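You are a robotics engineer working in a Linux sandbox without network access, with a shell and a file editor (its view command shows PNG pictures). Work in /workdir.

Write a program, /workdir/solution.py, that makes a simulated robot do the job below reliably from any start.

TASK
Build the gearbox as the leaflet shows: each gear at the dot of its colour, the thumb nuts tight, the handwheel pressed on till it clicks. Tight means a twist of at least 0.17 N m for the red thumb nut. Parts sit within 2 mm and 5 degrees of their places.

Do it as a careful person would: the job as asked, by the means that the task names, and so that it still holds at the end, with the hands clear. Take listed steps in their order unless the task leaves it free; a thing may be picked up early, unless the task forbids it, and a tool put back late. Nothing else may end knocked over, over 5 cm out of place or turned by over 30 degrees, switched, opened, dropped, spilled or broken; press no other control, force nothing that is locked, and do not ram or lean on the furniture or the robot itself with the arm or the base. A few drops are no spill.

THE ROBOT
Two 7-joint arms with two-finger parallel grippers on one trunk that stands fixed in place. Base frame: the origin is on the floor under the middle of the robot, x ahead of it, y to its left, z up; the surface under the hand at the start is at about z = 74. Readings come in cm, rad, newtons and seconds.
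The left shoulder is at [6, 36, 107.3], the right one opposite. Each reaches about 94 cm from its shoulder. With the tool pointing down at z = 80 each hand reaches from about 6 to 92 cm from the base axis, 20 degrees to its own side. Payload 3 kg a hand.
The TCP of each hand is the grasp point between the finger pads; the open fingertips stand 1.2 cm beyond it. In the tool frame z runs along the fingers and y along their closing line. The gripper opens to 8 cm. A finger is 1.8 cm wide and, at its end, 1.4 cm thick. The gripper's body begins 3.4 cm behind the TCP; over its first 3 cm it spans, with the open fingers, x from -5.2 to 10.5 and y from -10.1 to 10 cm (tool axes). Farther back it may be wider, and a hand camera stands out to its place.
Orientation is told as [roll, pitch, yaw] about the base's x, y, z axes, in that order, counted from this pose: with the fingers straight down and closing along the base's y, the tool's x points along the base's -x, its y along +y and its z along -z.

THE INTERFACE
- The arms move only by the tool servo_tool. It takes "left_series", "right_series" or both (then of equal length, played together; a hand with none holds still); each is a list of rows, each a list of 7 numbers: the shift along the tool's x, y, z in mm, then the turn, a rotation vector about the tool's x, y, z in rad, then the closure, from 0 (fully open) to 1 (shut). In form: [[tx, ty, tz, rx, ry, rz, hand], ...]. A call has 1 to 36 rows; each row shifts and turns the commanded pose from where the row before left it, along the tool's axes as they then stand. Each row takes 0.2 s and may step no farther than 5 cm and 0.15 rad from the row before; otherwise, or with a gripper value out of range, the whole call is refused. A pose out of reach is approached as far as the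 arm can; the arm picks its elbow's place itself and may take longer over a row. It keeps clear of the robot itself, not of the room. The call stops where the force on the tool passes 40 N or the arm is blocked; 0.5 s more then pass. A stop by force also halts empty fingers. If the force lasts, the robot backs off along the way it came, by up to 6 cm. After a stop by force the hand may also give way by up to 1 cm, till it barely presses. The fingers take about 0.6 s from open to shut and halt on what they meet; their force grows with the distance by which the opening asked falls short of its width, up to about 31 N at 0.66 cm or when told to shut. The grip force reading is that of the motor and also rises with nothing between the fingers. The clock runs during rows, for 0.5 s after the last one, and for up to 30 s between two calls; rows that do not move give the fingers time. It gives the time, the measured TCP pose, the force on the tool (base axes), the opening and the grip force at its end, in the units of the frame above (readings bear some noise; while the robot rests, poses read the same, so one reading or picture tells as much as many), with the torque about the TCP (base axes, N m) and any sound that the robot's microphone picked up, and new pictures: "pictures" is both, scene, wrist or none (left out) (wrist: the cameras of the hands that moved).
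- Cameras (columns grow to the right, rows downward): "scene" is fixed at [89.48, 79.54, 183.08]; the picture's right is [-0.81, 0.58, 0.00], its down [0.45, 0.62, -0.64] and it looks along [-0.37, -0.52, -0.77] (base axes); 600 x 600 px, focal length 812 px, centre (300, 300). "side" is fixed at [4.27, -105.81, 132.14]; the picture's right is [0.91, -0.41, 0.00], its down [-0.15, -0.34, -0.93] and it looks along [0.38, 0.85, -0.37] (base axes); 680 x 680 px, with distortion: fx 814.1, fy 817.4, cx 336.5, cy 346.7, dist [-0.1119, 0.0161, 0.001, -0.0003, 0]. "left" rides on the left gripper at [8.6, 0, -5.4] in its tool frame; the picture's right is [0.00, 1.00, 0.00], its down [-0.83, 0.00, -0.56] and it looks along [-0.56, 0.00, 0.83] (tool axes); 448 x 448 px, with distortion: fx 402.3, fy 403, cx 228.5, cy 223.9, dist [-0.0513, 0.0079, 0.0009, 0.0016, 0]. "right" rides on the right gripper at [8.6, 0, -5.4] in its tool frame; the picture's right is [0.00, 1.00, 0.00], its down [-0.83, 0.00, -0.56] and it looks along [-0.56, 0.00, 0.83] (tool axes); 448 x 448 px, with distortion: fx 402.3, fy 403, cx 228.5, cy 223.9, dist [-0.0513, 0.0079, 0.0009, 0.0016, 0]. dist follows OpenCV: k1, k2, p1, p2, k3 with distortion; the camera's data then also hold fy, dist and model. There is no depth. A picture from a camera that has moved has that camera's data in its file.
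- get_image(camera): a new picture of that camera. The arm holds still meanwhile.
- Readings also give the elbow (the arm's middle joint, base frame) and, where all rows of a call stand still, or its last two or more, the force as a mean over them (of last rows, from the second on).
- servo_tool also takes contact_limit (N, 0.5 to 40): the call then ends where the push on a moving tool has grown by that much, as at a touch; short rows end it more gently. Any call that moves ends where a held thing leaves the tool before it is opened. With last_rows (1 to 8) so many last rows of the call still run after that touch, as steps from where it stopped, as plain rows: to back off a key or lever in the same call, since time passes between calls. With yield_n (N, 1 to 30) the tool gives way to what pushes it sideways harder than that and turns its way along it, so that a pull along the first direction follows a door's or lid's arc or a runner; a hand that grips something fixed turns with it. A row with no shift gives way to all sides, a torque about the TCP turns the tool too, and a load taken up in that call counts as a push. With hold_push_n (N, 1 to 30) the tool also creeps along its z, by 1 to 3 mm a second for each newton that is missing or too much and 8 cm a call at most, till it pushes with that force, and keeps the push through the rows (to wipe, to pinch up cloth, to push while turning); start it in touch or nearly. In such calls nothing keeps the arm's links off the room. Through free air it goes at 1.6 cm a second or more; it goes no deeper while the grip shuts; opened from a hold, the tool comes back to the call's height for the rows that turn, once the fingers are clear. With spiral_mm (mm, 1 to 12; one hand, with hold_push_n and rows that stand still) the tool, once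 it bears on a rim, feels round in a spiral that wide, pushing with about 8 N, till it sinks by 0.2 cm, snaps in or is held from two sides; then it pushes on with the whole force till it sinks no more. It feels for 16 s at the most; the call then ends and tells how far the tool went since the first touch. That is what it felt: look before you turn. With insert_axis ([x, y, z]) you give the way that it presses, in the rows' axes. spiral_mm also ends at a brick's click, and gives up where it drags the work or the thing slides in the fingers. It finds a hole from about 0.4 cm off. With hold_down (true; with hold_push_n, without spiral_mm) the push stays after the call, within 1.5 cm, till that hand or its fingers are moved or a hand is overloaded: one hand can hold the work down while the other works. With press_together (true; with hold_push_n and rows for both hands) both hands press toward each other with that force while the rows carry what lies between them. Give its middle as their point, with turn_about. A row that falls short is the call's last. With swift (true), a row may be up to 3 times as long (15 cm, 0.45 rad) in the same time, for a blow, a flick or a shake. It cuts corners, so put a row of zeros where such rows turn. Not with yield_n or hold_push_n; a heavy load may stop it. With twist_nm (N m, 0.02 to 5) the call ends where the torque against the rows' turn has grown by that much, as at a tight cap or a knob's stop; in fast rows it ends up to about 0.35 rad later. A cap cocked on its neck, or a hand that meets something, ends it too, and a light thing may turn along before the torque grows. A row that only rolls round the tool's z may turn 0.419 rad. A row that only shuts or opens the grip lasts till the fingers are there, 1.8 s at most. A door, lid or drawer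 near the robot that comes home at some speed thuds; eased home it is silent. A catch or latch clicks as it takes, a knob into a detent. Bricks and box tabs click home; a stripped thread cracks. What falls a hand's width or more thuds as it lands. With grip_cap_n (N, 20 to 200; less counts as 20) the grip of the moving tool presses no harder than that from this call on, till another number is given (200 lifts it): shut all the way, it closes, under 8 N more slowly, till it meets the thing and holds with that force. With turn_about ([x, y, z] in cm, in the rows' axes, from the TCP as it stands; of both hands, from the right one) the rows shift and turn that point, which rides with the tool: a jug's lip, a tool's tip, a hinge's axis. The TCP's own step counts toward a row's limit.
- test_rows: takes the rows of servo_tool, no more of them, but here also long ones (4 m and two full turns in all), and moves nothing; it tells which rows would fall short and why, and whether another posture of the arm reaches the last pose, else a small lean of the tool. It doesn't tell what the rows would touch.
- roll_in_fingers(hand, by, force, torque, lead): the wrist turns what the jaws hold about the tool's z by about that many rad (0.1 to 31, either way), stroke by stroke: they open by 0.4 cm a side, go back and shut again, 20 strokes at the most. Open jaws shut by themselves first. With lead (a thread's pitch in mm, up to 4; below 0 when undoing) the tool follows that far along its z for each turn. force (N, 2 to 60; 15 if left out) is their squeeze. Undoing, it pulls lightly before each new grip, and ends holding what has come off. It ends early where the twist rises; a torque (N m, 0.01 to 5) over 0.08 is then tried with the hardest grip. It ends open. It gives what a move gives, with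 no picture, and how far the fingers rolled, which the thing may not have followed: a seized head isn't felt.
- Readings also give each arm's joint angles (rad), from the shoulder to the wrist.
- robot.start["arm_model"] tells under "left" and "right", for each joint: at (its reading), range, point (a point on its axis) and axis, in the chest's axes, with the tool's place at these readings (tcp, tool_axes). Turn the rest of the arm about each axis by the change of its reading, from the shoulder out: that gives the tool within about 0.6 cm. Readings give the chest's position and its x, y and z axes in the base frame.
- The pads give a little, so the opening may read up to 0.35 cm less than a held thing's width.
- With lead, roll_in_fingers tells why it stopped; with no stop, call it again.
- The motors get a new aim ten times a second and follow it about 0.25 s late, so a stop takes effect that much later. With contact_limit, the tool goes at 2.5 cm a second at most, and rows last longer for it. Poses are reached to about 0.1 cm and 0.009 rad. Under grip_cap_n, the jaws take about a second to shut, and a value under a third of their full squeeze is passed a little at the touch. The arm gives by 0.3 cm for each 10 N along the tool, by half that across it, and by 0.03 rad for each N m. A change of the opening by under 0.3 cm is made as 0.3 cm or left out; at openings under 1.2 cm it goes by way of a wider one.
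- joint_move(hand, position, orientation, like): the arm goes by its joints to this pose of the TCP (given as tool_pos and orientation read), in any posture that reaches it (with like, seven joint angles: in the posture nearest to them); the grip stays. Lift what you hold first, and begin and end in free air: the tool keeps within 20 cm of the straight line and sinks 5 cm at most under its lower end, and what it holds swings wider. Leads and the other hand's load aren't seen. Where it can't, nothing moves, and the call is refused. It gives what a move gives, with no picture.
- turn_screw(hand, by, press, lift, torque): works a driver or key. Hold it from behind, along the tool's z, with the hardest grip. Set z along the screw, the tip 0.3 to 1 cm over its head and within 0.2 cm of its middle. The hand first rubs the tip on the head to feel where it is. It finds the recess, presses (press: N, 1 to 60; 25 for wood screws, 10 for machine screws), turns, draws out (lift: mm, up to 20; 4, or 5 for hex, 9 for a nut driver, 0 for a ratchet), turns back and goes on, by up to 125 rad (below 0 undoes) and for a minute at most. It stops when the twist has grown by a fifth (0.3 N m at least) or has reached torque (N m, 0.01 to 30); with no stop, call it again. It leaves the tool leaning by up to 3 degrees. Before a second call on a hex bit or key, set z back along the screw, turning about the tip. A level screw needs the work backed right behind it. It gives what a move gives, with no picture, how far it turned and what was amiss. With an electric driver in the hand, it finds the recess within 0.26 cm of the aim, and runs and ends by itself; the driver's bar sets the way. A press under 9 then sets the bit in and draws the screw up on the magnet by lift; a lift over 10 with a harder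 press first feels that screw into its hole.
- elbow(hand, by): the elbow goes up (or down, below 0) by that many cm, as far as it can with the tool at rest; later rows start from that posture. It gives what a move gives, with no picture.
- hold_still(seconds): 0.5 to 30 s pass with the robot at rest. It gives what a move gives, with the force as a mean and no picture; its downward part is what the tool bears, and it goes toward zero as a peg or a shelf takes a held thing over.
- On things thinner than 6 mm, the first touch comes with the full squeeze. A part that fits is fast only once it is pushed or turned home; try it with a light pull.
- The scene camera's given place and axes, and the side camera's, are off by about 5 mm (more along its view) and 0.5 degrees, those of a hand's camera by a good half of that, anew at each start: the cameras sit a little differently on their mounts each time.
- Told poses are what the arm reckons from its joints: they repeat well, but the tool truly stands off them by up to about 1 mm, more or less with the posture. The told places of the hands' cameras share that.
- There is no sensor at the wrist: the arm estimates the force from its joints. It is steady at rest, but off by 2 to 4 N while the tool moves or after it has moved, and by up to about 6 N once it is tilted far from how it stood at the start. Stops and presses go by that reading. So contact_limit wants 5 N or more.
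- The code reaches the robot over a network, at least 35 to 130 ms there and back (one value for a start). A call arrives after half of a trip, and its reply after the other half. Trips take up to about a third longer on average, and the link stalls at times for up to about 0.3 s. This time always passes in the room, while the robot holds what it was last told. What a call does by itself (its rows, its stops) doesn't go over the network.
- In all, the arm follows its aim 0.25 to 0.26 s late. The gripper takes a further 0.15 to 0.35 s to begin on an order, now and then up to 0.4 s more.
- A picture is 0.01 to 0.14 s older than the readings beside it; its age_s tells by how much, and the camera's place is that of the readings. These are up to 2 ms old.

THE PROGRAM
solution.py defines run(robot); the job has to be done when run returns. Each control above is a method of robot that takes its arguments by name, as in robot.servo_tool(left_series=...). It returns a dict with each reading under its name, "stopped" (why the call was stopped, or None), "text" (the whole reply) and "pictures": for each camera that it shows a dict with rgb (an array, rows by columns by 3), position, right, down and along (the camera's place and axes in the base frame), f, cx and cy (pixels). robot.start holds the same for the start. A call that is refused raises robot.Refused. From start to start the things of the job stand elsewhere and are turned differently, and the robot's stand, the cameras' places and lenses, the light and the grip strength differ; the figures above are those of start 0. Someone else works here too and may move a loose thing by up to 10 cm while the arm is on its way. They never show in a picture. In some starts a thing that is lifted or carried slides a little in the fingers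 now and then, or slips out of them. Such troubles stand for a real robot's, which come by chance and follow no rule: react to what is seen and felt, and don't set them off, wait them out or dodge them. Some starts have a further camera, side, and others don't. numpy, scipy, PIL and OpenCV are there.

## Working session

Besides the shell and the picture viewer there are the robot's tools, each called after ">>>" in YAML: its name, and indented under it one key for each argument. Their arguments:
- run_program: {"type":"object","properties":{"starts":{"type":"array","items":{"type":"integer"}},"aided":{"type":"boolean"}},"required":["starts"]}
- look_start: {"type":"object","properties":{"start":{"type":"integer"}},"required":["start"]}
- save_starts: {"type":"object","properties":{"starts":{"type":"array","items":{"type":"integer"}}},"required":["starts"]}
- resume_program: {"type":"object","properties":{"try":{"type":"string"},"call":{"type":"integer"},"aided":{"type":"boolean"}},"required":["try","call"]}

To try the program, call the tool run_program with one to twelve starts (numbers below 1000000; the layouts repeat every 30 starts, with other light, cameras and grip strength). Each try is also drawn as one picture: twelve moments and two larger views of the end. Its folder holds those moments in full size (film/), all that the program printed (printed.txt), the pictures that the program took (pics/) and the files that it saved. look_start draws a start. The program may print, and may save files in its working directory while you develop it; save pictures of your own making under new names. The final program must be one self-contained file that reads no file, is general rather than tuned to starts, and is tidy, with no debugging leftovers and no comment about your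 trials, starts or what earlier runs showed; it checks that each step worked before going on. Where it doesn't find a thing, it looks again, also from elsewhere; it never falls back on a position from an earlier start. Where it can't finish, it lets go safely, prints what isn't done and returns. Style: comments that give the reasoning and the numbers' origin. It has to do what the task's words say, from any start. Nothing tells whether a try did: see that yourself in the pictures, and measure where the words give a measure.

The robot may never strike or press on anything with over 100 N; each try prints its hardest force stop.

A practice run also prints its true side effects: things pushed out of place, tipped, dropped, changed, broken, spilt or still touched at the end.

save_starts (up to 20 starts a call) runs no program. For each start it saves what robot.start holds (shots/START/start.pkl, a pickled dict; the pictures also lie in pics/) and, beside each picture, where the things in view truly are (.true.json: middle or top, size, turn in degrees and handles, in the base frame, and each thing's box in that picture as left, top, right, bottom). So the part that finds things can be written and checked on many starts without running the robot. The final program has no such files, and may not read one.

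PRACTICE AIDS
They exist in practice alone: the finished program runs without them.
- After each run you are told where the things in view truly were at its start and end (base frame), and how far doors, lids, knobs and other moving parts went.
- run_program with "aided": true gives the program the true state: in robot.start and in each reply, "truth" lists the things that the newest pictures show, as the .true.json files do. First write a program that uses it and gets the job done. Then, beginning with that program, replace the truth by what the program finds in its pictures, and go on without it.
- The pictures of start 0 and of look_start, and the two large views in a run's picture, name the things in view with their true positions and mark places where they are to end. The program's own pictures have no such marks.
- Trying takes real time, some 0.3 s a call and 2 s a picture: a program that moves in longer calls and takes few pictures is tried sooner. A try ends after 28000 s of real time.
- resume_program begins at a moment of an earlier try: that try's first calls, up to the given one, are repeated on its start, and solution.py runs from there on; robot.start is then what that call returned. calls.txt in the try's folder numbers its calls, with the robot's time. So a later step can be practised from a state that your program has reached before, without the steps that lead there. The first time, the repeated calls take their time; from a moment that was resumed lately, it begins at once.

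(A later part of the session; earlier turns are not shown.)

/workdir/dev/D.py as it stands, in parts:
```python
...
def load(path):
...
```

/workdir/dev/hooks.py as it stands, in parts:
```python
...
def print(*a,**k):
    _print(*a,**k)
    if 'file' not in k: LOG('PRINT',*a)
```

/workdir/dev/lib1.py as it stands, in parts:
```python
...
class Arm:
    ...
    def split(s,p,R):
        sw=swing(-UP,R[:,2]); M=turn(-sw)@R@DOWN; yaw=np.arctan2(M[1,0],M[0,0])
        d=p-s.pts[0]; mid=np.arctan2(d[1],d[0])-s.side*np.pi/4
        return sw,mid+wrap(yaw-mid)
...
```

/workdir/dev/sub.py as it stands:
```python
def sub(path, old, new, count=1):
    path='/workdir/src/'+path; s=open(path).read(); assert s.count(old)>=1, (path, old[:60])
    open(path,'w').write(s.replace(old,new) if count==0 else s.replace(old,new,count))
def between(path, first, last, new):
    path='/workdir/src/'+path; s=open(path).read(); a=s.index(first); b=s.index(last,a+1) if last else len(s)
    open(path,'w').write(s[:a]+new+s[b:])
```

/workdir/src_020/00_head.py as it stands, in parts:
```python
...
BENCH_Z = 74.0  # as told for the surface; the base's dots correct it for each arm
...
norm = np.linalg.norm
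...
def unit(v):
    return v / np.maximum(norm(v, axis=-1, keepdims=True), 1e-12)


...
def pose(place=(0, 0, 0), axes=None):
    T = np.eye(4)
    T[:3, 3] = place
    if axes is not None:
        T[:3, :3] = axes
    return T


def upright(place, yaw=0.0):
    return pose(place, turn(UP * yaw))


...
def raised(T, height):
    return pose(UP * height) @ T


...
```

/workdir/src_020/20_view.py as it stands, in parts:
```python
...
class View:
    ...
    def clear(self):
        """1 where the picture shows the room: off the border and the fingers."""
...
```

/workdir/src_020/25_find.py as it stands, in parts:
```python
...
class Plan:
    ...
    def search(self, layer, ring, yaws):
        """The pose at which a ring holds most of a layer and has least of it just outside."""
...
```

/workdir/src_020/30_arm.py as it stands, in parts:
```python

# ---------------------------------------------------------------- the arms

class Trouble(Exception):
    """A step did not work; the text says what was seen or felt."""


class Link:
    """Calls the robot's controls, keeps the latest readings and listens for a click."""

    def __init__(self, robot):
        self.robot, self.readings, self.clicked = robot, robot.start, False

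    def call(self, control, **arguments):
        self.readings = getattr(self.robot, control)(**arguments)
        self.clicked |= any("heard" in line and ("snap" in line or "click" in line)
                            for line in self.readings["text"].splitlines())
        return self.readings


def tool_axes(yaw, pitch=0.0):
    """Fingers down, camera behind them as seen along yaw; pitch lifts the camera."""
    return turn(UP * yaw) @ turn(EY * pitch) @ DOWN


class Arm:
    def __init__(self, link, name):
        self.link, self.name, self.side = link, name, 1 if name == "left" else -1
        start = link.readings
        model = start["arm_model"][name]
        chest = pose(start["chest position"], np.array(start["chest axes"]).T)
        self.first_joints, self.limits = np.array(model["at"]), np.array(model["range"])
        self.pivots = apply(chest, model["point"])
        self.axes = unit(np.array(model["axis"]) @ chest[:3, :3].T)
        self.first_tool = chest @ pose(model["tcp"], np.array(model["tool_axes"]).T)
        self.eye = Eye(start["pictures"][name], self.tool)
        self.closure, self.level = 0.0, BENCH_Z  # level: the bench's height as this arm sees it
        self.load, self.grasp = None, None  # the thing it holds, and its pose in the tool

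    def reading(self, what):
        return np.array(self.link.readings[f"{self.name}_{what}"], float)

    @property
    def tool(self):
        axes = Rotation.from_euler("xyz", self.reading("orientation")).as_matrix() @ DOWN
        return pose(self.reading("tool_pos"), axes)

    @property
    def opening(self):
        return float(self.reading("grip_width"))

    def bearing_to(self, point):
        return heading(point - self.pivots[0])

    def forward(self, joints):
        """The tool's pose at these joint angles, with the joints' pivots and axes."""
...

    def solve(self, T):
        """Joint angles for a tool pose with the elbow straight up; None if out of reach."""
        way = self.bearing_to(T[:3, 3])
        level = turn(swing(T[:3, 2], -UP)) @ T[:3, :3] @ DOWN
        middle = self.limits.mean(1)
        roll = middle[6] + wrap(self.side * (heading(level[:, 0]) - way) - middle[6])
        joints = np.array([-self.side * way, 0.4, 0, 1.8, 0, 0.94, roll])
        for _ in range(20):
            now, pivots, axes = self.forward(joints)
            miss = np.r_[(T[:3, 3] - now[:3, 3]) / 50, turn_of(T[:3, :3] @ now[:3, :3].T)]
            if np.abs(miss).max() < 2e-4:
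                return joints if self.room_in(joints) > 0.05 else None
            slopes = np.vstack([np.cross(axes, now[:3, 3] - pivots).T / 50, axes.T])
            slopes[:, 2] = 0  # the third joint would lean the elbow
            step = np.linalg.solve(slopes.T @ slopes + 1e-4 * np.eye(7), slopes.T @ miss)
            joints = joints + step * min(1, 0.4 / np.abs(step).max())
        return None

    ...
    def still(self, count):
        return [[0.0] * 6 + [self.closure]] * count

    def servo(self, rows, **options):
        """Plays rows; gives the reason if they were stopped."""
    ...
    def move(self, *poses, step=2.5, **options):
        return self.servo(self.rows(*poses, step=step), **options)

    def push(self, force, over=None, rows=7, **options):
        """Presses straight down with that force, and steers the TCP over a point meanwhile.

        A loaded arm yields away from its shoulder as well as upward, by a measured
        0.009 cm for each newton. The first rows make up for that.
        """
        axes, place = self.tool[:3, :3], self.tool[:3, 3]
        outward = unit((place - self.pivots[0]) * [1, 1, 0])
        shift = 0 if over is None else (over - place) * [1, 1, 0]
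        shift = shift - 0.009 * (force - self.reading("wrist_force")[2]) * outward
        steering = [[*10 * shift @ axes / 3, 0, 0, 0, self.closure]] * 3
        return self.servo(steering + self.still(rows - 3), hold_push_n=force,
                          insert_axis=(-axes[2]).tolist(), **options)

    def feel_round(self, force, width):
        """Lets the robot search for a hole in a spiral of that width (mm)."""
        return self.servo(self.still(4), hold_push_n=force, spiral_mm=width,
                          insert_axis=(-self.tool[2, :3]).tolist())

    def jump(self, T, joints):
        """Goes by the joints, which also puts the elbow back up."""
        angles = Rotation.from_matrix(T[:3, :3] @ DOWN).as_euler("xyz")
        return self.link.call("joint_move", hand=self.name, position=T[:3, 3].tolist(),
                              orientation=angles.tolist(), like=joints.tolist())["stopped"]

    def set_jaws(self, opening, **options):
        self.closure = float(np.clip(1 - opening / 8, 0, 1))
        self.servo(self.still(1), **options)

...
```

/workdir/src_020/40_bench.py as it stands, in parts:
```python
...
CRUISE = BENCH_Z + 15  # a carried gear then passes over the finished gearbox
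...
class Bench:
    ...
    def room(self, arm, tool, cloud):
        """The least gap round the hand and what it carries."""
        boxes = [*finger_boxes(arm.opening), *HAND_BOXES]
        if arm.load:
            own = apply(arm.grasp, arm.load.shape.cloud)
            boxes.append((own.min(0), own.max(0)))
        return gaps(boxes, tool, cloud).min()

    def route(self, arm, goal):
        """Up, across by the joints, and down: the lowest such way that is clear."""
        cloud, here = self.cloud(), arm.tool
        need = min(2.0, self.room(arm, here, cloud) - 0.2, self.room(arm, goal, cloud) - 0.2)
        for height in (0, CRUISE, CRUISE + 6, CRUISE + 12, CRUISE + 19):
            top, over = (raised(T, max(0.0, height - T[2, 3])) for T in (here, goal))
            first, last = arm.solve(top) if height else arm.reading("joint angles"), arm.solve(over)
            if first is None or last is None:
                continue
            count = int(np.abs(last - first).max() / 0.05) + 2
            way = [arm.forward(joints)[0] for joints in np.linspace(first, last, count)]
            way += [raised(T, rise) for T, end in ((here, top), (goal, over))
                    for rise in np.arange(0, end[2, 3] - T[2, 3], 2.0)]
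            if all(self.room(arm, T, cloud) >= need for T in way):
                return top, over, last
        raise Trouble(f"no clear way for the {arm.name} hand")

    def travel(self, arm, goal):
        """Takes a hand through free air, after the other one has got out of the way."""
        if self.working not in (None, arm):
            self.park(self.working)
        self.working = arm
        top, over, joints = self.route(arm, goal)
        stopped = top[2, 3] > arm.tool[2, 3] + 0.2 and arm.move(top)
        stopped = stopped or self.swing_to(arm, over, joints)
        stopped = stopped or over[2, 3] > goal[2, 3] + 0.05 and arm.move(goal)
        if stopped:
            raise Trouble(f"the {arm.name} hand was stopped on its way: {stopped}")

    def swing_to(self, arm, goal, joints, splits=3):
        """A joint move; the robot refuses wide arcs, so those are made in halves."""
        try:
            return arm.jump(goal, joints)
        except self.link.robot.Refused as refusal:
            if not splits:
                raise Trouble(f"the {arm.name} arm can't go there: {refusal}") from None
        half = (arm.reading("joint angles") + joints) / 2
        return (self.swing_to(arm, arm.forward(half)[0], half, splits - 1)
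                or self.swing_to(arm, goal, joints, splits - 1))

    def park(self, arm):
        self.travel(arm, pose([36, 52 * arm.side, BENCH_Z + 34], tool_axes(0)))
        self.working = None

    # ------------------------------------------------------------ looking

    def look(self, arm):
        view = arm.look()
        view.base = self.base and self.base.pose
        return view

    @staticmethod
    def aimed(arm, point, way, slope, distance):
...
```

```bash
cd /workdir && for s in 6 10; do n=$(grep "grip shut on nothing" runs/020_start$s/log.txt | head -1 | sed -E 's/^\[([0-9]+)\].*/\1/'); echo == $s; dev/calls 020_start$s $((n-5)) $((n+2)) 260; done; for s in 10 15 16 21 27; do echo == $s; grep -n "passed its limit" runs/020_start$s/log.txt | cut -d: -f2- | sed -E "s/'insert_axis': \[[^]]*\],? ?//; s/ T \[[^]]*\]//; s/ +/ /g" | cut -c1-220; done
```

```text
== 6
[543] look right pick<g
[543] REGARD [-0.08 -0.01 0.56] by [-0. -0.01 -0.01] [-0. 0. -0.2] like 0.96
[543] PICKED right thumb nut pitch 0 [0. 0. 0.6] 2.2
[544] joint r 0 t 1153.8 p [54.79, 3.87, 87.32] [0.003, -0.004, 1.639] F [1.0, -3.7, 0.0] w 2.2 37.9 
[545] look right sight_seat<lower
[545] REGARD [-0.08 -0.01 0.56] by [ 0. 0. -0.] [0. 0. 1.] like 0.89
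[545] TRACK [ 0.04 -0.19 0. ] -0.0
[546] servo r 2 {'cl': 10} t 1156.5 p [54.89, 3.61, 82.52] [0.003, -0.004, 1.639] F [-1.6, -3.5, 0.3] w 2.2 38.0 
[547] servo r 6 {'cl': 8} t 1158.2 p [54.91, 3.62, 82.05] [-0.009, -0.003, 1.639] F [-1.6, -2.8, 0.3] w 2.2 37.9 STOP5 touch
[547] SINK thumb nut True [ 0.06 -0. 0.72]
[548] roll_ r 0 {'by': 15, 'lead': 1.0, 'torque': 0.25} t 1179.7 p [54.86, 3.57, 81.8] [-0.005, -0.01, 1.466] F [-1.1, -3.7, 1.3] w 0.0 18.1 fingers rolled: 3.316 | strokes: 2 | stopped: the grip shut on nothing
[549] servo r 1 t 1181.1 p [54.86, 3.57, 81.8] [-0.005, -0.01, 1.466] F [-1.1, -3.5, 0.7] w 3.3 0.0 
[550] servo r 3 t 1182.4 p [54.82, 3.44, 87.75] [-0.005, -0.01, 1.466] F [1.5, -2.3, 0.9] w 3.3 0.0 
[550] PRINT Trying again: turning a nut: the grip shut on nothing.
== 10
[529] look right pick<g
[529] REGARD [-0.01 0. 0.58] by [-0. 0. 0.02] [-0. 0. 0.3] like 0.85
[529] PICKED right thumb nut pitch 0 [-0. 0. 0.6] 2.21
[530] joint r 0 t 793.5 p [70.56, 7.67, 87.25] [0.002, 0.007, 1.744] F [0.8, -0.5, -0.2] w 2.21 37.9 
[531] look right sight_seat<lower
[531] REGARD [-0.01 0. 0.59] by [-0. -0. 0.] [-0. -0. 0.1] like 0.86
[531] TRACK [ 0.14 -0.03 0.02] -0.1
[532] servo r 2 {'cl': 10} t 796.2 p [70.66, 7.55, 82.53] [0.0, 0.0, 1.744] F [0.3, -0.2, 1.1] w 2.21 37.8 
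[533] servo r 6 {'cl': 8} t 798.0 p [70.8, 7.6, 82.05] [0.0, 0.0, 1.744] F [0.8, -0.7, 1.4] w 2.21 38.1 STOP6 touch
[533] SINK thumb nut True [0.11 0.04 0.71]
[534] roll_ r 0 {'by': 15, 'lead': 1.0, 'torque': 0.25} t 819.7 p [70.67, 7.5, 81.81] [-0.004, 0.0, 1.742] F [1.0, -0.5, 0.5] w 0.0 21.7 fingers rolled: 3.142 | strokes: 2 | stopped: the grip shut on nothing
[535] servo r 1 t 821.1 p [70.67, 7.5, 81.81] [-0.004, 0.0, 1.742] F [1.1, -0.5, 0.6] w 3.29 0.1 
[536] servo r 3 t 822.3 p [70.63, 7.46, 87.72] [-0.004, 0.0, 1.742] F [0.4, -0.7, -0.1] w 3.29 0.0 
[536] PRINT Trying again: turning a nut: the grip shut on nothing.
== 10
[162] servo l 5 {'hold_push_n': 3, } t 243.0 p [59.05, 4.55, 77.46] [0.0, -0.002, 0.033] F [-2.1, -1.2, 0.1] w 1.24 0.1 stopped in row 4 (left hand): the force on the tool passed its limit at 40 N (the readings are from 
== 15
[131] servo l 5 {'hold_push_n': 3, } t 196.5 p [55.01, 3.4, 77.5] [0.003, -0.005, -0.605] F [-1.7, 1.0, 2.1] w 1.25 0.0 stopped in row 3 (left hand): the force on the tool passed its limit at 48 N (the readings are from 
== 16
[102] servo l 5 {'hold_push_n': 3, } t 140.7 p [62.08, 7.81, 77.41] [0.0, 0.0, -0.41] F [-0.5, -0.7, 1.2] w 1.24 0.8 stopped in row 3 (left hand): the force on the tool passed its limit at 49 N (the readings are from aft
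== 21
[98] servo l 5 {'hold_push_n': 3, } t 144.9 p [50.26, 0.77, 77.46] [0.002, -0.003, 0.017] F [-1.3, -0.6, 1.3] w 1.17 0.0 stopped in row 4 (left hand): the force on the tool passed its limit at 40 N (the readings are from
== 27
[211] servo l 5 {'hold_push_n': 3, } t 312.3 p [56.72, 0.55, 77.45] [0.002, 0.007, -1.796] F [1.0, -1.3, 1.4] w 1.24 0.0 stopped in row 5 (left hand): the force on the tool passed its limit at 40 N (the readings are from
[212] servo l 3 t 312.9 p [56.74, 0.56, 77.5] [0.002, 0.007, -1.794] F [0.9, -2.0, 1.2] w 1.24 0.1 stopped in row 1 (left hand): the force on the tool passed its limit at 40 N (the readings are from after the stop); the 
```

```bash
cd /workdir && for s in 2 6 18 20 3 8 10 12 15 16 21 27; do echo "== $s"; grep "roll_" runs/020_start$s/log.txt | sed -E "s/.*'by': ([0-9.]{2,4}).* p \[[^,]*, [^,]*, ([0-9.]+)\].* w ([0-9.]+) .*fingers rolled: ([0-9.]+) \| strokes: ([0-9]+)(.*)/\4(\5)z\2\6/; s/ \| stopped: the twist at the wrist rose to the torque asked for/ T/; s/ \| stopped: / !/; s/14.99[0-9]/15/; s/1.5[67][0-9]?\(1\)z[0-9.]+$/./" | tr '\n' ' ' | sed -E 's/(\. )+/… /g'; echo; done
```

```text
== 2

== 6
15(6)z81.81 15(6)z81.72 8.779(6)z81.61 T 0.646(2)z81.63 T 15(6)z81.71 15(6)z81.51 7.557(5)z81.41 T 0.017(2)z81.41 T 3.316(2)z81.8 !the grip shut on nothing 15(6)z81.9 15(6)z81.77 10.891(6)z81.7 T 3.107(4)z81.63 T 15(6)z81.73 15(6)z81.62 8.081(5)z81.5 T 7.802(5)z81.43 T 
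== 18
15(6)z81.72 15(7)z81.63 7.941(5)z81.63 T 1.117(4)z81.66 T 15(6)z81.77 15(6)z81.58 7.749(5)z81.4 T 3.595(5)z81.29 T 15(6)z81.82 15(6)z81.6 8.831(5)z81.55 T 0.768(3)z81.56 T 15(6)z81.73 15(7)z81.56 7.854(5)z81.47 T 4.171(4)z81.55 T 
== 20
15(6)z81.81 15(7)z81.64 7.941(6)z81.54 T 0.017(2)z81.55 T 15(6)z81.69 15(6)z81.58 7.261(6)z81.36 T 0.035(2)z81.35 T 15(6)z81.71 15(6)z81.53 7.435(5)z81.45 T 0.017(2)z81.45 T 15(6)z81.86 15(7)z81.87 8.046(5)z82.04 T 0.035(2)z82.04 T 
== 3
15(6)z81.85 15(6)z81.65 7.261(5)z81.58 T 0.017(2)z81.58 T 15(6)z81.86 15(6)z81.77 7.435(5)z81.78 T 4.573(5)z81.79 T 15(6)z82.2 15(6)z82.01 12.392(7)z81.83 0.681(2)z81.81 T 0.0(2)z81.8 T 15(6)z81.96 15(6)z81.85 7.749(5)z81.79 T 0.035(2)z81.79 T 
== 8
15(6)z81.77 15(6)z81.56 7.418(5)z81.45 T 4.241(9)z81.5 !the arm has no room for the strokes 
== 10
3.142(2)z81.81 !the grip shut on nothing 15(6)z81.79 15(6)z81.55 10.716(6)z81.39 T 0.0(2)z81.37 T 15(6)z81.7 15(6)z81.46 7.261(5)z81.22 T 0.785(3)z81.27 T 15(6)z81.65 15(6)z81.47 7.749(5)z81.41 T 0.035(2)z81.42 T 15(6)z81.76 15(6)z81.59 7.435(5)z81.49 T 1.658(3)z81.53 T 
== 12
15(6)z81.69 15(6)z81.47 7.261(5)z81.38 T 0.035(2)z81.39 T 15(6)z81.66 15(6)z81.41 7.261(5)z81.34 T 0.017(2)z81.34 T 15(6)z81.8 15(6)z81.56 11.065(7)z81.42 T 0.035(2)z81.43 T 15(6)z81.64 15(6)z81.53 7.749(5)z81.48 T 0.017(2)z81.49 T 
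== 15
15(6)z81.99 15(6)z81.73 7.749(5)z81.59 T 0.017(2)z81.6 T 15(6)z81.94 15(6)z81.74 7.261(5)z81.57 T 0.017(2)z81.56 T 15(6)z81.97 15(6)z81.78 7.016(6)z81.59 T 0.192(2)z81.6 T 15(6)z81.65 15(7)z81.28 7.854(5)z81.14 T 1.082(4)z81.13 T 1.117(3)z81.4 T 0.75(2)z81.42 T 
== 16
15(6)z81.78 15(6)z81.51 7.749(5)z81.39 T 0.017(2)z81.41 T 15(6)z81.77 15(6)z81.45 7.435(5)z81.35 T 0.942(3)z81.39 T 15(6)z81.71 15(6)z81.48 7.575(5)z81.32 T 0.0(2)z81.31 T 15(6)z81.8 15(6)z81.54 7.261(5)z81.4 T 13.456(7)z81.37 7.819(6)z81.4 T 4.73(7)z81.44 T 
== 21

== 27
15(6)z81.84 15(6)z81.63 7.435(5)z81.57 T 0.0(2)z81.57 T 15(6)z81.75 15(6)z81.56 7.243(5)z81.48 T 0.017(2)z81.48 T 15(6)z81.82 15(6)z81.52 7.435(5)z81.49 T 0.017(2)z81.5 T 15(6)z81.78 15(6)z81.57 7.243(5)z81.52 T 0.017(2)z81.53 T 
```

```bash
cd /workdir && grep -h "SINK thumb" runs/020_start*/log.txt | sed -E 's/.*True //' | tr '\n' ' '; echo; grep -l crack runs/0*/log.txt; for p in "15 127 132" "16 99 103" "27 208 213"; do set -- $p; echo == $1; dev/calls 020_start$1 $2 $3 170; done
```

```text
[0.11 0.04 0.71] [0.14 0.05 0.72] [-0.03  0.03  0.5 ] [ 0.03 -0.02  0.56] [-0.    0.05  0.55] [-0.02  0.    0.57] [-0.11 -0.03  0.56] [ 0.04 -0.14  0.5 ] [0.01 0.08 0.59] [-0.04  0.04  0.58] [-0.03 -0.02  0.57] [0.11 0.   0.58] [-0.02  0.04  0.51] [-0.05  0.07  0.58] [-0.03 -0.04  0.59] [0.05 0.05 0.6 ] [-0.04 -0.03  0.56] [-0.    0.05  0.51] [0.03 0.04 0.56] [-0.01  0.03  0.77] [0.04 0.03 0.52] [ 0.01 -0.05  0.55] [-0.   -0.01  0.56] [-0.02 -0.01  0.55] [0.02 0.   0.61] [-0.06 -0.08  0.62] [-0.03  0.01  0.6 ] [-0.05 -0.06  0.55] [-0.07 -0.07  0.58] [ 0.03 -0.04  0.55] [-0.03 -0.02  0.56] [-0.01  0.02  0.63] [0.01 0.01 0.59] [-0.    0.1   0.53] [0.04 0.01 0.48] [ 0.06 -0.    0.72] [0.01 0.07 0.66] [-0.02 -0.    0.54] [-0.04  0.06  0.58] 
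== 15
[127] servo l 1 t 188.6 p [55.12, 3.39, 83.3] [0.0, 0.003, -0.606] F [-1.4, 0.9, 2.2] w 1.25 0.2 
[128] servo l 3 {'cl': 10} t 191.2 p [55.0, 3.48, 78.25] [0.0, 0.003, -0.606] F [0.2, 1.7, 1.4] w 1.25 0.1 
[129] servo l 4 {'cl': 8} t 193.0 p [55.0, 3.45, 77.6] [0.004, -0.007, -0.606] F [-0.3, 1.2, 1.4] w 1.25 0.1 STOP4 touch
[130] servo l 9 {'hp': 29, } t 195.4 p [55.01, 3.43, 77.49] [0.002, -0.016, -0.607] F [-5.4, 3.5, 30.0] w 1.25 1.1 
[130] PRESSED bearing [ 0.006 -0.053 -0.003] False
[131] servo l 5 {'hp': 3, } t 196.5 p [55.01, 3.4, 77.5] [0.003, -0.005, -0.605] F [-1.7, 1.0, 2.1] w 1.25 0.0 STOP3 the force on the tool passed its limit at 48 N (the r
[132] servo l 3 t 197.7 p [54.96, 3.52, 84.55] [0.004, -0.008, -0.606] F [-1.2, 1.5, 2.6] w 1.25 0.1 
== 16
[99] servo l 2 {'cl': 10} t 135.8 p [62.04, 7.82, 78.29] [0.002, -0.002, -0.41] F [-0.2, -0.3, 1.8] w 1.24 0.0 
[100] servo l 5 {'cl': 8} t 137.2 p [62.08, 7.82, 77.64] [0.002, 0.0, -0.41] F [-1.2, -0.3, 2.4] w 1.24 0.0 STOP5 touch
[101] servo l 9 {'hp': 29, } t 139.6 p [62.11, 7.79, 77.4] [0.0, -0.009, -0.41] F [-5.3, 1.5, 29.4] w 1.24 0.1 
[101] PRESSED bearing [ 0.041 -0.066 -0.034] False
[102] servo l 5 {'hp': 3, } t 140.7 p [62.08, 7.81, 77.41] [0.0, 0.0, -0.41] F [-0.5, -0.7, 1.2] w 1.24 0.8 STOP3 the force on the tool passed its limit at 49 N (the read
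[103] servo l 3 t 141.8 p [62.01, 7.87, 84.45] [0.002, 0.0, -0.41] F [-0.3, -0.3, 0.5] w 1.24 0.1 
== 27
[208] servo l 1 t 307.0 p [56.84, 0.6, 78.21] [-0.007, 0.0, -1.796] F [0.4, -1.5, 0.3] w 1.24 0.1 
[209] servo l 4 {'cl': 8} t 308.4 p [56.79, 0.5, 77.55] [0.007, 0.005, -1.796] F [0.0, -0.5, 6.3] w 1.24 0.5 
[210] servo l 9 {'hp': 29, } t 310.8 p [56.81, 0.46, 77.44] [0.007, 0.003, -1.796] F [-4.2, 1.3, 30.5] w 1.27 0.9 
[210] PRESSED bearing [ 0.068 -0.128 0.004] False
[211] servo l 5 {'hp': 3, } t 312.3 p [56.72, 0.55, 77.45] [0.002, 0.007, -1.796] F [1.0, -1.3, 1.4] w 1.24 0.0 STOP5 the force on the tool passed its limit at 40 N (the 
[212] servo l 3 t 312.9 p [56.74, 0.56, 77.5] [0.002, 0.007, -1.794] F [0.9, -2.0, 1.2] w 1.24 0.1 STOP1 the force on the tool passed its limit at 40 N (the readings are 
[213] servo l 3 t 314.0 p [56.78, 0.63, 84.46] [0.003, -0.002, -1.794] F [1.0, -2.7, -1.0] w 1.24 0.0 
```

```bash
cd /workdir && n=$(grep "can't go there" runs/020_start21/log.txt | head -1 | sed -E 's/^\[([0-9]+)\].*/\1/'); dev/lg 020_start21 "PICKED|FILLED" | tail -5;  dev/calls 020_start21 $((n-8)) $((n+1)) 170; echo; n=$(grep "no clear way" runs/020_start15/log.txt | head -1 | sed -E 's/^\[([0-9]+)\].*/\1/'); dev/calls 020_start15 $((n-4)) $((n+2)) 170
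```

```text
[377] FILLED 9 spacer cpu 4
[432] PICKED right top plate pitch 0 [ 2.   -0.    0.75] 3.78
[445] FILLED 10 top plate cpu 4
[457] PICKED right bearing pitch 0 [0.   0.   0.97] 2.11
[481] FILLED 11 bearing cpu 2
[131] servo l 3 t 187.3 p [54.18, 0.95, 84.3] [0.002, 0.0, -0.557] F [0.9, -0.8, -1.2] w 1.21 0.2 
[132] servo l 1 t 188.9 p [54.18, 0.95, 84.33] [0.002, -0.002, -0.557] F [0.8, -0.7, -1.0] w 4.17 0.1 
[133] look left check<fit_part
[134] joint l 0 t 191.2 p [53.93, 5.04, 87.83] [0.0, -0.063, -1.515] F [-0.6, 0.6, -1.4] w 4.17 0.1 
[135] look left view<check
[135] TRACK [ 0. -0.01 0. ] 0.1
[135] SITS bearing [ 0.015 0.026 -0.008] 0.2 0.96 0.99
[135] FILLED 1 bearing cpu 2
[136] joint l 0 t 202.3 p [35.93, 51.98, 108.01] [-0.002, -0.002, 0.0] F [-0.3, -0.8, -0.3] w 4.17 0.2 
[136] REFUSED joint_move it found no way there; nothing moved
[137] joint r 0 t 205.3 p [62.05, -13.65, 106.5] [-0.025, -0.042, 0.42] F [-1.2, 0.2, -1.0] w 8.0 0.1 
[137] REFUSED joint_move it found no way there; nothing moved
[138] joint r 0 t 206.7 p [54.82, 15.87, 98.05] [-0.005, -0.066, 0.625] F [-0.8, 0.2, -1.6] w 8.0 0.0 
[138] REFUSED joint_move it found no way there; nothing moved
[139] joint r 0 t 208.7 p [44.49, 28.85, 92.3] [0.002, -0.079, 0.728] F [-1.8, 0.9, 0.0] w 8.0 0.1 
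[139] REFUSED joint_move it found no way there; nothing moved
[139] PRINT Trying again: the right arm can't go there: it found no way there; nothing moved.
[140] joint r 0 t 212.8 p [36.05, -52.04, 108.05] [0.0, 0.002, 0.0] F [0.8, 0.2, -0.4] w 8.0 0.0 

[626] roll_ l 0 {'by': 15, 'lead': 1.0, 'torque': 0.25} t 1600.8 p [47.71, 6.53, 81.14] [-0.021, 0.005, -2.835] F [0.1, 2.2, 1.5] w 3.54 0.1 fingers rolled: 7.854 | strok
[627] roll_ l 0 {'by': 15, 'lead': 1.0, 'torque': 0.25} t 1624.9 p [47.69, 6.54, 81.13] [0.0, -0.018, 1.812] F [-0.4, 2.8, -0.8] w 3.54 0.0 fingers rolled: 1.082 | stroke
[628] servo l 1 t 1626.2 p [47.69, 6.55, 81.13] [0.0, -0.018, 1.812] F [-0.3, 2.7, -0.8] w 3.25 0.1 
[629] servo l 3 t 1627.5 p [47.71, 6.47, 87.13] [0.0, -0.016, 1.812] F [-0.6, 4.1, -0.3] w 3.25 0.0 
[630] look left check<fit_part
[630] PRINT Trying again: no clear way for the left hand.
[631] joint l 0 t 1632.8 p [61.02, 51.86, 106.66] [-0.002, 0.248, 0.003] F [1.2, 2.9, 0.6] w 3.25 0.0 
[632] look left sweep<take_stock
```

```bash
cd /workdir && for s in 6 18 20 3 8 10 12 15 16 27; do echo -n "$s: "; dev/lg 020_start$s "PRESSED|SITS" | awk '/PRESSED/{gsub(/[\[\]]/," "); printf "P%.2f ", $(NF-1)} /SITS (bearing|handwheel)/{gsub(/[\[\]]/," "); printf "S%.2f/%.0f  ", $(NF-3), $(NF-2)} END{print ""}'; done; n=$(grep "FILLED 11" runs/020_start16/log.txt | sed -E 's/^\[([0-9]+)\].*/\1/'); dev/calls 020_start16 $((n-22)) $n 150
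```

```text
6: P0.02 S-0.00/0  P0.03 S-0.11/0  P0.01 S-0.04/1  P0.03 S-0.03/1  P0.02 S-0.02/1  P0.01 S-0.01/1  P0.06 S-0.03/1  
18: P0.02 S-0.09/1  P0.01 S-0.04/0  P-0.03 S-0.11/0  P0.01 S-0.06/1  P0.01 S-0.04/1  P-0.04 S-0.06/3  P0.03 S0.04/0  
20: P-0.01 S-0.02/0  P0.00 S-0.04/0  P-0.01 S-0.05/0  P-0.03 S-0.06/0  P-0.02 S-0.07/1  P0.04 S0.02/4  P0.01 S0.03/0  
3: P0.04 S-0.07/1  P0.02 S-0.06/0  P0.03 S-0.08/1  P-0.03 S-0.10/2  P-0.02 S-0.10/1  P0.02 S-0.06/2  P0.03 S-0.04/0  
8: P0.00 S-0.09/0  P0.01 S-0.04/0  P0.01 S-0.02/1  P0.00 S-0.07/1  P0.02 S-0.08/1  P-0.06 S-0.08/4  
10: P0.07 S0.05/0  P0.05 S-0.02/0  P0.10 S-0.03/0  P0.06 S-0.13/1  P0.07 S-0.10/1  P0.05 S-0.11/2  P0.04 S-0.01/1  
12: P-0.01 S-0.10/0  P-0.04 S-0.09/0  P0.09 S-0.02/0  P-0.04 S-0.09/1  P-0.02 S-0.08/1  P0.04 S-0.02/4  P0.01 S-0.00/0  
15: P-0.01 S-0.07/0  P-0.00 S-0.05/0  P0.01 S-0.09/0  P-0.08 S-0.06/1  P-0.09 S-0.03/1  P-0.10 S-0.04/3  P0.01 S0.01/1  
16: P-0.03 S-0.14/0  P-0.03 S-0.08/0  P-0.03 S0.01/1  P0.13 S0.08/1  P-0.03 S-0.04/1  P-0.02 S-0.05/3  P-0.00 S0.01/2  
27: P0.01 S-0.04/0  P-0.07 S-0.11/0  P0.00 S-0.06/1  P-0.09 S-0.07/1  P-0.09 S-0.07/2  P-0.07 S-0.04/5  P-0.04 S0.05/1  
[382] servo l 1 t 557.4 p [62.15, 7.73, 82.05] [0.0, -0.002, -0.925] F [-0.3, -1.3, 1.0] w 2.01 45.3 
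[383] servo l 4 {'cl': 8} t 558.8 p [62.24, 7.83, 81.61] [0.002, -0.005, -0.925] F [-0.3, 0.4, 6.5] w 2.01 44.8 
[384] servo l 7 {'hp': 10, } t 560.8 p [62.28, 7.8, 81.48] [0.002, -0.005, -0.925] F [-2.3, -2.2, 9.4] w 2.01 44.8 
[384] SINK bearing True [0.14 0. 0.03]
[385] servo l 2 t 561.7 p [62.15, 7.79, 81.42] [0.003, -0.007, -0.925] F [0.2, -1.4, 8.1] w 2.01 45.2 
[386] servo l 7 {'hp': 10, } t 563.7 p [62.1, 7.71, 81.41] [0.003, -0.007, -0.925] F [-1.1, 0.3, 11.9] w 2.01 45.4 
[387] servo l 7 {'hp': 18, } t 565.7 p [62.15, 7.7, 81.32] [0.005, -0.01, -0.923] F [-1.9, 1.0, 17.4] w 2.01 45.2 
[388] servo l 7 {'hp': 18, } t 567.7 p [62.11, 7.73, 81.23] [0.005, -0.011, -0.925] F [-0.6, -0.7, 17.0] w 2.01 45.6 
[389] servo l 5 {'hp': 3, } t 569.3 p [62.02, 7.79, 81.28] [0.002, -0.002, -0.925] F [-0.8, 0.6, 4.2] w 2.01 44.8 
[390] servo l 1 t 570.4 p [61.94, 7.82, 81.12] [0.0, -0.002, -0.925] F [-0.3, -0.1, 2.2] w 3.22 0.1 
[391] servo l 3 t 571.6 p [61.99, 7.81, 87.1] [0.002, -0.002, -0.925] F [-1.0, -1.2, -0.4] w 3.22 0.0 
[392] look left press<secure
[392] TRACK [-0.05 -0. 0. ] -0.0
[392] LEAN [ 0.19 -0.12 0. ]
[393] servo l 1 t 573.0 p [62.0, 7.8, 87.14] [0.002, -0.002, -0.925] F [-1.3, -2.1, -0.2] w 1.24 0.1 
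[394] servo l 2 {'cl': 10} t 575.4 p [62.04, 7.78, 82.6] [-0.005, 0.005, -0.925] F [-0.1, -1.2, 1.9] w 1.24 0.1 
[395] servo l 6 {'cl': 8} t 577.4 p [62.17, 7.71, 81.74] [-0.004, 0.002, -0.925] F [-0.9, -0.6, 2.3] w 1.24 0.5 STOP6 touch
[396] servo l 9 {'hp': 29, } t 579.8 p [62.11, 7.71, 81.64] [0.005, -0.012, -0.924] F [-4.2, 1.8, 28.3] w 1.24 0.8 
[397] servo l 5 {'hp': 3, } t 581.3 p [62.07, 7.76, 81.65] [0.0, -0.004, -0.925] F [-0.5, -2.2, 4.6] w 1.24 0.2 
[398] servo l 4 {'hp': 29, 'spiral_mm': 1.5, } t 598.3 p [62.17, 7.69, 81.46] [0.003, -0.001, -0.925] F [-1.5, 1.3, 9.3] w 1.24 0.3 the left tool went
[398] PRESSED bearing [ 0.11 -0.077 0.126] False
[399] servo l 5 {'hp': 3, } t 599.9 p [62.14, 7.69, 81.47] [0.0, 0.0, -0.925] F [0.5, -1.5, 1.8] w 1.24 0.5 
[400] servo l 3 t 601.1 p [62.03, 7.74, 88.23] [0.0, 0.0, -0.925] F [-2.6, -1.3, 0.7] w 1.24 0.1 
[401] servo l 1 t 602.4 p [62.02, 7.74, 88.25] [0.0, 0.0, -0.925] F [-2.5, -0.4, 1.0] w 4.22 0.0 
[402] look left check<fit_part
[403] joint l 0 t 604.7 p [58.07, 7.5, 91.82] [0.0, -0.064, 0.038] F [-0.6, -0.5, 0.8] w 4.22 0.2 
[404] look left view<check
[404] TRACK [0.08 0.07 0. ] -0.1
[404] SITS bearing [-0.009 -0.032 0.079] 0.8 0.91 0.97
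[404] FILLED 11 bearing cpu 2
```

```bash
cd /workdir && cat > dev/sits.py <<'E'
import sys,glob,re,numpy as np,collections
D=collections.defaultdict(list)
for f in [g for p in sys.argv[1:] for g in glob.glob(f'/workdir/runs/{p}_start*/log.txt')]:
    for l in open(f):
        m=re.search(r'SITS ([a-z ]+) \[(.*)\] (\S+) (\S+) (\S+)',l)
        if m: v=np.array(m[2].split(),float); D[m[1]].append([np.hypot(*v[:2]),v[2],float(m[3]),float(m[5])])
np.set_printoptions(precision=2,suppress=True)
for k,v in D.items(): v=np.array(v); print(f'{k:14s} n={len(v):3d} xy max %.2f | z mean %.2f sd %.2f min %.2f max %.2f | lean max %.1f | match min %.2f'%(v[:,0].max(),v[:,1].mean(),v[:,1].std(),v[:,1].min(),v[:,1].max(),v[:,2].max(),v[:,3].min()))
E
python dev/sits.py 020; for s in 18 27; do n=$(grep "has moved" runs/020_start$s/log.txt | head -1 | sed -E 's/^\[([0-9]+)\].*/\1/'); dev/lg 020_start$s "INSPECT|STOCK|has moved|SETDOWN" | grep -B2 -A4 "has moved"; done; dev/lg 020_start10 "INSPECT|STOCK|jaws shut|SETDOWN|PICKED" | grep -B2 -A5 "jaws shut"
```

```text
bearing        n= 67 xy max 0.08 | z mean -0.06 sd 0.04 min -0.14 max 0.08 | lean max 4.6 | match min 0.59
blue gear      n= 12 xy max 0.08 | z mean -0.07 sd 0.04 min -0.12 max 0.02 | lean max 0.5 | match min 0.72
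yellow gear    n= 12 xy max 0.06 | z mean -0.05 sd 0.02 min -0.08 max -0.00 | lean max 1.0 | match min 0.83
orange pinion  n= 12 xy max 0.25 | z mean -0.05 sd 0.03 min -0.10 max -0.01 | lean max 6.5 | match min 0.74
spacer         n= 47 xy max 0.12 | z mean -0.03 sd 0.05 min -0.15 max 0.06 | lean max 1.1 | match min 0.49
top plate      n= 11 xy max 0.08 | z mean -0.03 sd 0.04 min -0.08 max 0.04 | lean max 0.4 | match min 0.79
thumb nut      n= 36 xy max 0.13 | z mean -0.06 sd 0.03 min -0.15 max 0.02 | lean max 1.7 | match min 0.86
handwheel      n=  9 xy max 0.07 | z mean 0.01 sd 0.03 min -0.04 max 0.05 | lean max 1.6 | match min 0.90
[436] INSPECT right bearing [37.26 36.76 76.48] lean 0
[471] INSPECT left thumb nut [48.16  2.86 74.73] lean 0
[474] PRINT Trying again: the thumb nut has moved.
[512] STOCK [('bearing', 0), ('blue gear', 0), ('yellow gear', 0), ('orange pinion', 0), ('spacer', 0), ('top plate', 0), ('thumb nut', 4), ('handwheel', 1)] [0. 0. 0.]
[517] INSPECT left thumb nut [55.42 -1.26 74.68] lean 0
[545] INSPECT right thumb nut [ 55.22 -18.05  76.19] lean 0
[571] INSPECT left thumb nut [ 53.82 -13.01  76.1 ] lean 0
[546] INSPECT right thumb nut [ 46.54 -22.1   74.83] lean 0
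[576] INSPECT right thumb nut [ 46.96 -28.06  74.81] lean 0
[579] PRINT Trying again: the thumb nut has moved.
[617] STOCK [('bearing', 0), ('blue gear', 0), ('yellow gear', 0), ('orange pinion', 0), ('spacer', 0), ('top plate', 0), ('thumb nut', 2), ('handwheel', 1)] [0. 0. 0.]
[621] INSPECT right thumb nut [ 44.06 -40.37  74.8 ] lean 0
[647] INSPECT right thumb nut [ 42.2  -31.99  74.84] lean 0
[676] INSPECT right handwheel [ 36.44 -24.05  75.55] lean 0
[179] PICKED left blue gear pitch 0 [ 0.  -0.   0.6] 0.65
[194] INSPECT left yellow gear [59.24 26.79 77.04] lean 0
[202] PRINT Trying again: the jaws shut to 1.04 cm, which is not the yellow gear.
[239] STOCK [('bearing', 3), ('blue gear', 0), ('yellow gear', 1), ('orange pinion', 1), ('spacer', 4), ('top plate', 1), ('thumb nut', 4), ('handwheel', 1)] [0. 0. 0.]
[244] INSPECT left yellow gear [59.18 26.72 77.05] lean 0
[252] PICKED left yellow gear pitch 0 [0.  0.  0.6] 0.67
[266] INSPECT left orange pinion [61.12 41.63 76.8 ] lean 0
[274] PICKED left orange pinion pitch 0 [0.  0.  0.3] 0.76
```

```bash
cd /workdir && dev/calls 020_start10 195 202 150; dev/calls 020_start10 245 252 150; dev/calls 020_start10 267 274 150;  grep LEVELS runs/020_start*/log.txt | sed -E 's/np.float64//g' | cut -c10-100; dev/lg 020_start10 "SINK" | head -12 | tr '\n' ' '
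```

```text
[195] servo l 1 t 289.4 p [55.42, 25.74, 88.22] [0.003, -0.098, 0.227] F [-0.6, -0.5, 0.5] w 2.75 0.1 
[196] joint l 0 t 291.5 p [59.22, 26.76, 84.46] [-0.002, 0.002, -0.534] F [-1.4, 0.3, 0.7] w 2.75 0.0 
[197] look left grip<pick
[198] servo l 1 t 292.6 p [59.27, 26.8, 84.46] [-0.002, 0.002, -0.532] F [-1.3, 0.0, 0.1] w 1.75 0.1 
[199] servo l 3 {'cl': 9} t 295.2 p [59.14, 26.74, 79.47] [0.004, -0.002, -0.538] F [-0.7, -0.9, 0.4] w 1.75 0.0 
[200] servo l 1 t 296.4 p [59.1, 26.71, 79.39] [0.004, 0.0, -0.538] F [-1.1, -0.7, -0.1] w 1.04 37.8 
[201] servo l 1 t 297.6 p [59.1, 26.71, 79.39] [0.004, 0.0, -0.538] F [-1.3, -0.7, 0.0] w 1.75 0.1 
[202] servo l 3 t 298.8 p [59.07, 26.75, 85.45] [0.002, 0.0, -0.538] F [-0.9, -0.7, -0.7] w 1.75 0.1 
[202] PRINT Trying again: the jaws shut to 1.04 cm, which is not the yellow gear.
[245] servo l 1 t 364.2 p [55.43, 25.77, 88.25] [0.001, -0.098, 0.231] F [-0.7, -0.5, -0.8] w 2.75 0.1 
[246] joint l 0 t 366.4 p [59.15, 26.82, 84.46] [-0.005, 0.0, -0.604] F [-1.4, -0.6, -0.5] w 2.75 0.0 
[247] look left grip<pick
[248] servo l 1 t 367.9 p [59.15, 26.81, 84.46] [-0.006, -0.002, -0.602] F [-1.2, -0.6, -0.5] w 1.75 0.0 
[249] servo l 3 {'cl': 9} t 370.5 p [59.13, 26.76, 79.42] [0.005, 0.005, -0.602] F [-0.5, -0.9, 0.3] w 1.75 0.0 
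[250] servo l 1 t 371.6 p [59.13, 26.75, 79.48] [0.005, 0.003, -0.602] F [-0.9, -1.0, 1.7] w 0.67 38.0 
[251] servo l 11 {'cl': 9} t 374.4 p [59.13, 26.73, 84.4] [0.005, 0.005, -0.602] F [-0.1, -0.8, -0.6] w 0.67 38.0 
[252] look left pick<g
[252] REGARD [0. 0.05 0.59] by [-0.01 0.05 -0.04] [-0. 0. 1.] like 0.94
[252] PICKED left yellow gear pitch 0 [0. 0. 0.6] 0.67
[267] servo l 1 t 396.0 p [57.73, 39.62, 87.98] [-0.002, -0.098, 0.501] F [-0.7, -0.2, 0.0] w 2.75 0.1 
[268] joint l 0 t 398.0 p [61.1, 41.67, 84.17] [0.0, 0.0, -0.27] F [-0.5, -0.5, -0.1] w 2.75 0.1 
[269] look left grip<pick
[270] servo l 1 t 399.1 p [61.09, 41.68, 84.17] [0.0, -0.002, -0.269] F [-0.1, -0.1, 0.1] w 1.76 0.1 
[271] servo l 3 {'cl': 9} t 401.7 p [61.12, 41.6, 79.14] [0.0, -0.002, -0.269] F [-2.0, -0.3, 0.1] w 1.76 0.1 
[272] servo l 1 t 402.9 p [61.09, 41.63, 79.13] [0.0, -0.002, -0.269] F [-2.2, -0.8, -0.2] w 0.76 38.3 
[273] servo l 11 {'cl': 9} t 405.7 p [61.09, 41.63, 84.11] [0.0, 0.0, -0.269] F [-0.9, -0.9, -0.7] w 0.76 38.0 
[274] look left pick<g
[274] REGARD [-0.04 0.02 0.24] by [-0. 0.02 -0.05] [0. 0. 2.5] like 0.94
[274] PICKED left orange pinion pitch 0 [0. 0. 0.3] 0.76
start10/log.txt:[73] LEVELS [(73.97569946482095), (73.99981490365182)] leaflet [-16.57  -4.
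start12/log.txt:[73] LEVELS [(73.91202277977952), (74.0159954782584)] leaflet [  0.51 -10.6
start15/log.txt:[73] LEVELS [(74.0928518715794), (74.1800287670509)] leaflet [-14.48   0.58
start16/log.txt:[73] LEVELS [(74.033695626132), (74.08334712670835)] leaflet [-16.05 -10.27
start18/log.txt:[73] LEVELS [(73.96370240907818), (74.06580638021912)] leaflet [-8.38  9.86
start2/log.txt:[73] LEVELS [(74.07563221215925), (74.06339759526422)] leaflet [-9.75 15.05 
start20/log.txt:[73] LEVELS [(73.94743975949346), (73.96837407759163)] leaflet [-12.96 -23.
start21/log.txt:[73] LEVELS [(74.02419967570452), (74.06456925075429)] leaflet [17.5   3.67
start27/log.txt:[73] LEVELS [(74.03584595831937), (74.13118467131872)] leaflet [  9.7  -14.
start3/log.txt:[73] LEVELS [(74.01414153384927), (74.09174140723962)] leaflet [ -1.03 -21.5
start6/log.txt:[73] LEVELS [(73.99434105078187), (74.0180214850982)] leaflet [  1.9  -21.59
start8/log.txt:[73] LEVELS [(74.0066027988541), (74.10302997377156)] leaflet [-8.76 18.58  
[90] SINK bearing True [0.04 0.   0.22] [119] SINK bearing True [0.01 0.01 0.25] [154] SINK bearing True [ 0.11 -0.02  0.28] [185] SINK blue gear True [ 0.05 -0.02 -0.05] [257] SINK yellow gear True [ 0.02  0.01 -0.04] [283] SINK orange pinion True [-0.21  0.09 -0.03] [305] SINK spacer True [-0.01 -0.03 -0.03] [330] SINK spacer True [ 0.01  0.06 -0.07] [353] SINK spacer True [-0.04  0.04 -0.09] [374] SINK spacer True [-0.02 -0.04 -0.02] [402] SINK top plate True [-0.11 -0.02 -0.  ] [426] SINK bearing True [ 0.11 -0.08 -0.04] 
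```

```bash
cd /workdir && python - <<'E'
exec(open('dev/sub.py').read())
# ---- arm
sub('30_arm.py','''class Link:''','''class Refusal(Trouble):
    """The robot would not make a move."""


class Link:''')
sub('30_arm.py','''        self.readings = getattr(self.robot, control)(**arguments)
''','''        try:
            self.readings = getattr(self.robot, control)(**arguments)
        except self.robot.Refused as refusal:
            raise Refusal(f"{control} was refused: {refusal}") from None
''')
sub('30_arm.py','''# ---------------------------------------------------------------- the arms

''','''# ---------------------------------------------------------------- the arms

PARKING = np.array([36, 52, BENCH_Z + 34])  # for the idle left hand: before its shoulder


''')
sub('30_arm.py','''        self.load, self.grasp = None, None  # the thing it holds, and its pose in the tool
''','''        self.load, self.grasp = None, None  # the thing it holds, and its pose in the tool
        self.barred = []  # tool poses that the robot has refused to go to
''')
sub('30_arm.py','''    def bearing_to(self, point):''','''    @property
    def has_lost_load(self):
        return self.opening < self.load.kind.width / 2

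    def bearing_to(self, point):''')
between('30_arm.py','    def solve(self, T):','        way = self.bearing_to','''    def may_go(self, T):
        """False near a refused pose, and within two hands' widths of the parked hand."""
        return norm(T[:2, 3] - PARKING[:2] * [1, -self.side]) > 26 and not any(
            norm((T - bar)[:2, 3]) < 4 and norm((T - bar)[:3, :3]) < 0.7 for bar in self.barred)

    def solve(self, T):
        """Joint angles for a tool pose with the elbow straight up; None if out of reach."""
        if not self.may_go(T):
            return None
''')
between('30_arm.py','    def push(self, force','    def feel_round','''    def give(self, force):
        """A push makes the arm yield away from its shoulder, by a measured 0.009 cm a newton."""
        return 0.009 * force * unit((self.tool[:3, 3] - self.pivots[0]) * [1, 1, 0])

    def push(self, force, over=None, rows=7):
        """Presses straight down with that force, and steers the TCP over a point meanwhile."""
        axes, place = self.tool[:3, :3], self.tool[:3, 3]
        shift = 0 if over is None else (over - place) * [1, 1, 0]
        shift = shift - self.give(force - self.reading("wrist_force")[2])
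        steering = [[*10 * shift @ axes / 3, 0, 0, 0, self.closure]] * 3
        self.servo(steering + self.still(rows - 3), hold_push_n=force,
                   insert_axis=(-axes[2]).tolist())

    def unwind(self, start, wrist):
        """Rolls back to an earlier pose and last joint angle, by the way that the wrist came."""
        sense = self.axes[6] @ self.first_tool[:3, 2]
        wound = sense * (self.reading("joint angles")[6] - wrist)
        start = raised(start, self.tool[2, 3] - start[2, 3])
        self.move(*[start @ upright([0, 0, 0], wound * share) for share in (2 / 3, 1 / 3, 0)])

''')
sub('30_arm.py','''    def set_jaws(self, opening, **options):
        self.closure = float(np.clip(1 - opening / 8, 0, 1))
        self.servo(self.still(1), **options)''','''    def set_jaws(self, opening):
        self.closure = float(np.clip(1 - opening / 8, 0, 1))
        self.servo(self.still(1))''')
# ---- bench
between('40_bench.py','    def route(self, arm, goal):','    # ------------------------------------------------------------ looking','''    def route(self, arm, goal):
        """Up, across by the joints, and down: the lowest such way that is clear."""
        cloud, here = self.cloud(), arm.tool
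        tight = min(2.0, self.room(arm, here, cloud) - 0.2, self.room(arm, goal, cloud) - 0.2)
        need = max(tight, 1.0)  # however tight its ends, the way across must have room
        for height in (0, CRUISE, CRUISE + 6, CRUISE + 12, CRUISE + 19):
            top, over = (raised(T, max(0.0, height - T[2, 3])) for T in (here, goal))
            first, last = arm.reading("joint angles"), arm.solve(over)
            if top[2, 3] > here[2, 3]:
                first = arm.joints_for(top)
            if first is None or last is None:
                continue
            count = int(np.abs(last - first).max() / 0.05) + 2
            across = [arm.forward(joints)[0] for joints in np.linspace(first, last, count)]
            upward = [raised(T, rise) for T, end in ((here, top), (goal, over))
                      for rise in np.arange(2.0, end[2, 3] - T[2, 3], 2.0)]
            if (all(self.room(arm, T, cloud) >= need for T in across)
                    and all(self.room(arm, T, cloud) >= tight for T in upward)):
                return top, over, last
        raise Trouble(f"no clear way for the {arm.name} hand")

    def travel(self, arm, goal):
        """Takes a hand through free air, after the other one has got out of the way."""
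        if self.working not in (None, arm):
            self.park(self.working)
        self.working = arm
        top, over, joints = self.route(arm, goal)
        stopped = top[2, 3] > arm.tool[2, 3] + 0.2 and arm.move(top)
        if not stopped and arm.tool[2, 3] < top[2, 3] - 0.7:
            arm.move(arm.tool @ upright([0, 0, 0], arm.way_off_stop()), top)
            stopped = arm.tool[2, 3] < top[2, 3] - 0.7 and "it can't rise"
        try:
            stopped = stopped or self.swing_to(arm, over, joints)
        except Refusal:  # the robot's own body is in the way
            arm.barred.append(goal)
            raise
        stopped = stopped or over[2, 3] > goal[2, 3] + 0.05 and arm.move(goal)
        if stopped:
            raise Trouble(f"the {arm.name} hand was stopped on its way: {stopped}")

    def swing_to(self, arm, goal, joints, splits=3):
        """A joint move; the robot refuses wide arcs, so those are made in halves."""
        try:
            return arm.jump(goal, joints)
        except Refusal:
            if not splits:
                raise
        half = (arm.reading("joint angles") + joints) / 2
        return (self.swing_to(arm, arm.forward(half)[0], half, splits - 1)
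                or self.swing_to(arm, goal, joints, splits - 1))

    def park(self, arm):
        self.travel(arm, pose(PARKING * [1, arm.side, 1], tool_axes(0)))
        self.working = None

''')
E
grep -n "def solve" -A26 src/30_arm.py
```

```text
85:    def solve(self, T):
86-        """Joint angles for a tool pose with the elbow straight up; None if out of reach."""
87-        if not self.may_go(T):
88-            return None
89-        way = self.bearing_to(T[:3, 3])
90-        level = turn(swing(T[:3, 2], -UP)) @ T[:3, :3] @ DOWN
91-        middle = self.limits.mean(1)
92-        roll = middle[6] + wrap(self.side * (heading(level[:, 0]) - way) - middle[6])
93-        joints = np.array([-self.side * way, 0.4, 0, 1.8, 0, 0.94, roll])
94-        for _ in range(20):
95-            now, pivots, axes = self.forward(joints)
96-            miss = np.r_[(T[:3, 3] - now[:3, 3]) / 50, turn_of(T[:3, :3] @ now[:3, :3].T)]
97-            if np.abs(miss).max() < 2e-4:
98-                return joints if self.room_in(joints) > 0.05 else None
99-            slopes = np.vstack([np.cross(axes, now[:3, 3] - pivots).T / 50, axes.T])
100-            slopes[:, 2] = 0  # the third joint would lean the elbow
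101-            step = np.linalg.solve(slopes.T @ slopes + 1e-4 * np.eye(7), slopes.T @ miss)
102-            joints = joints + step * min(1, 0.4 / np.abs(step).max())
103-        return None
104-
105-    def room_in(self, joints):
106-        """How far the joints are from their limits. A nearly straight elbow counts as one."""
107-        return min(np.min(joints - self.limits[:, 0]), np.min(self.limits[:, 1] - joints),
108-                   joints[3] - 0.62)
109-
110-    def rows(self, *poses, step=2.5):
111-        """Rows that lead the tool in straight lines through the poses."""
```

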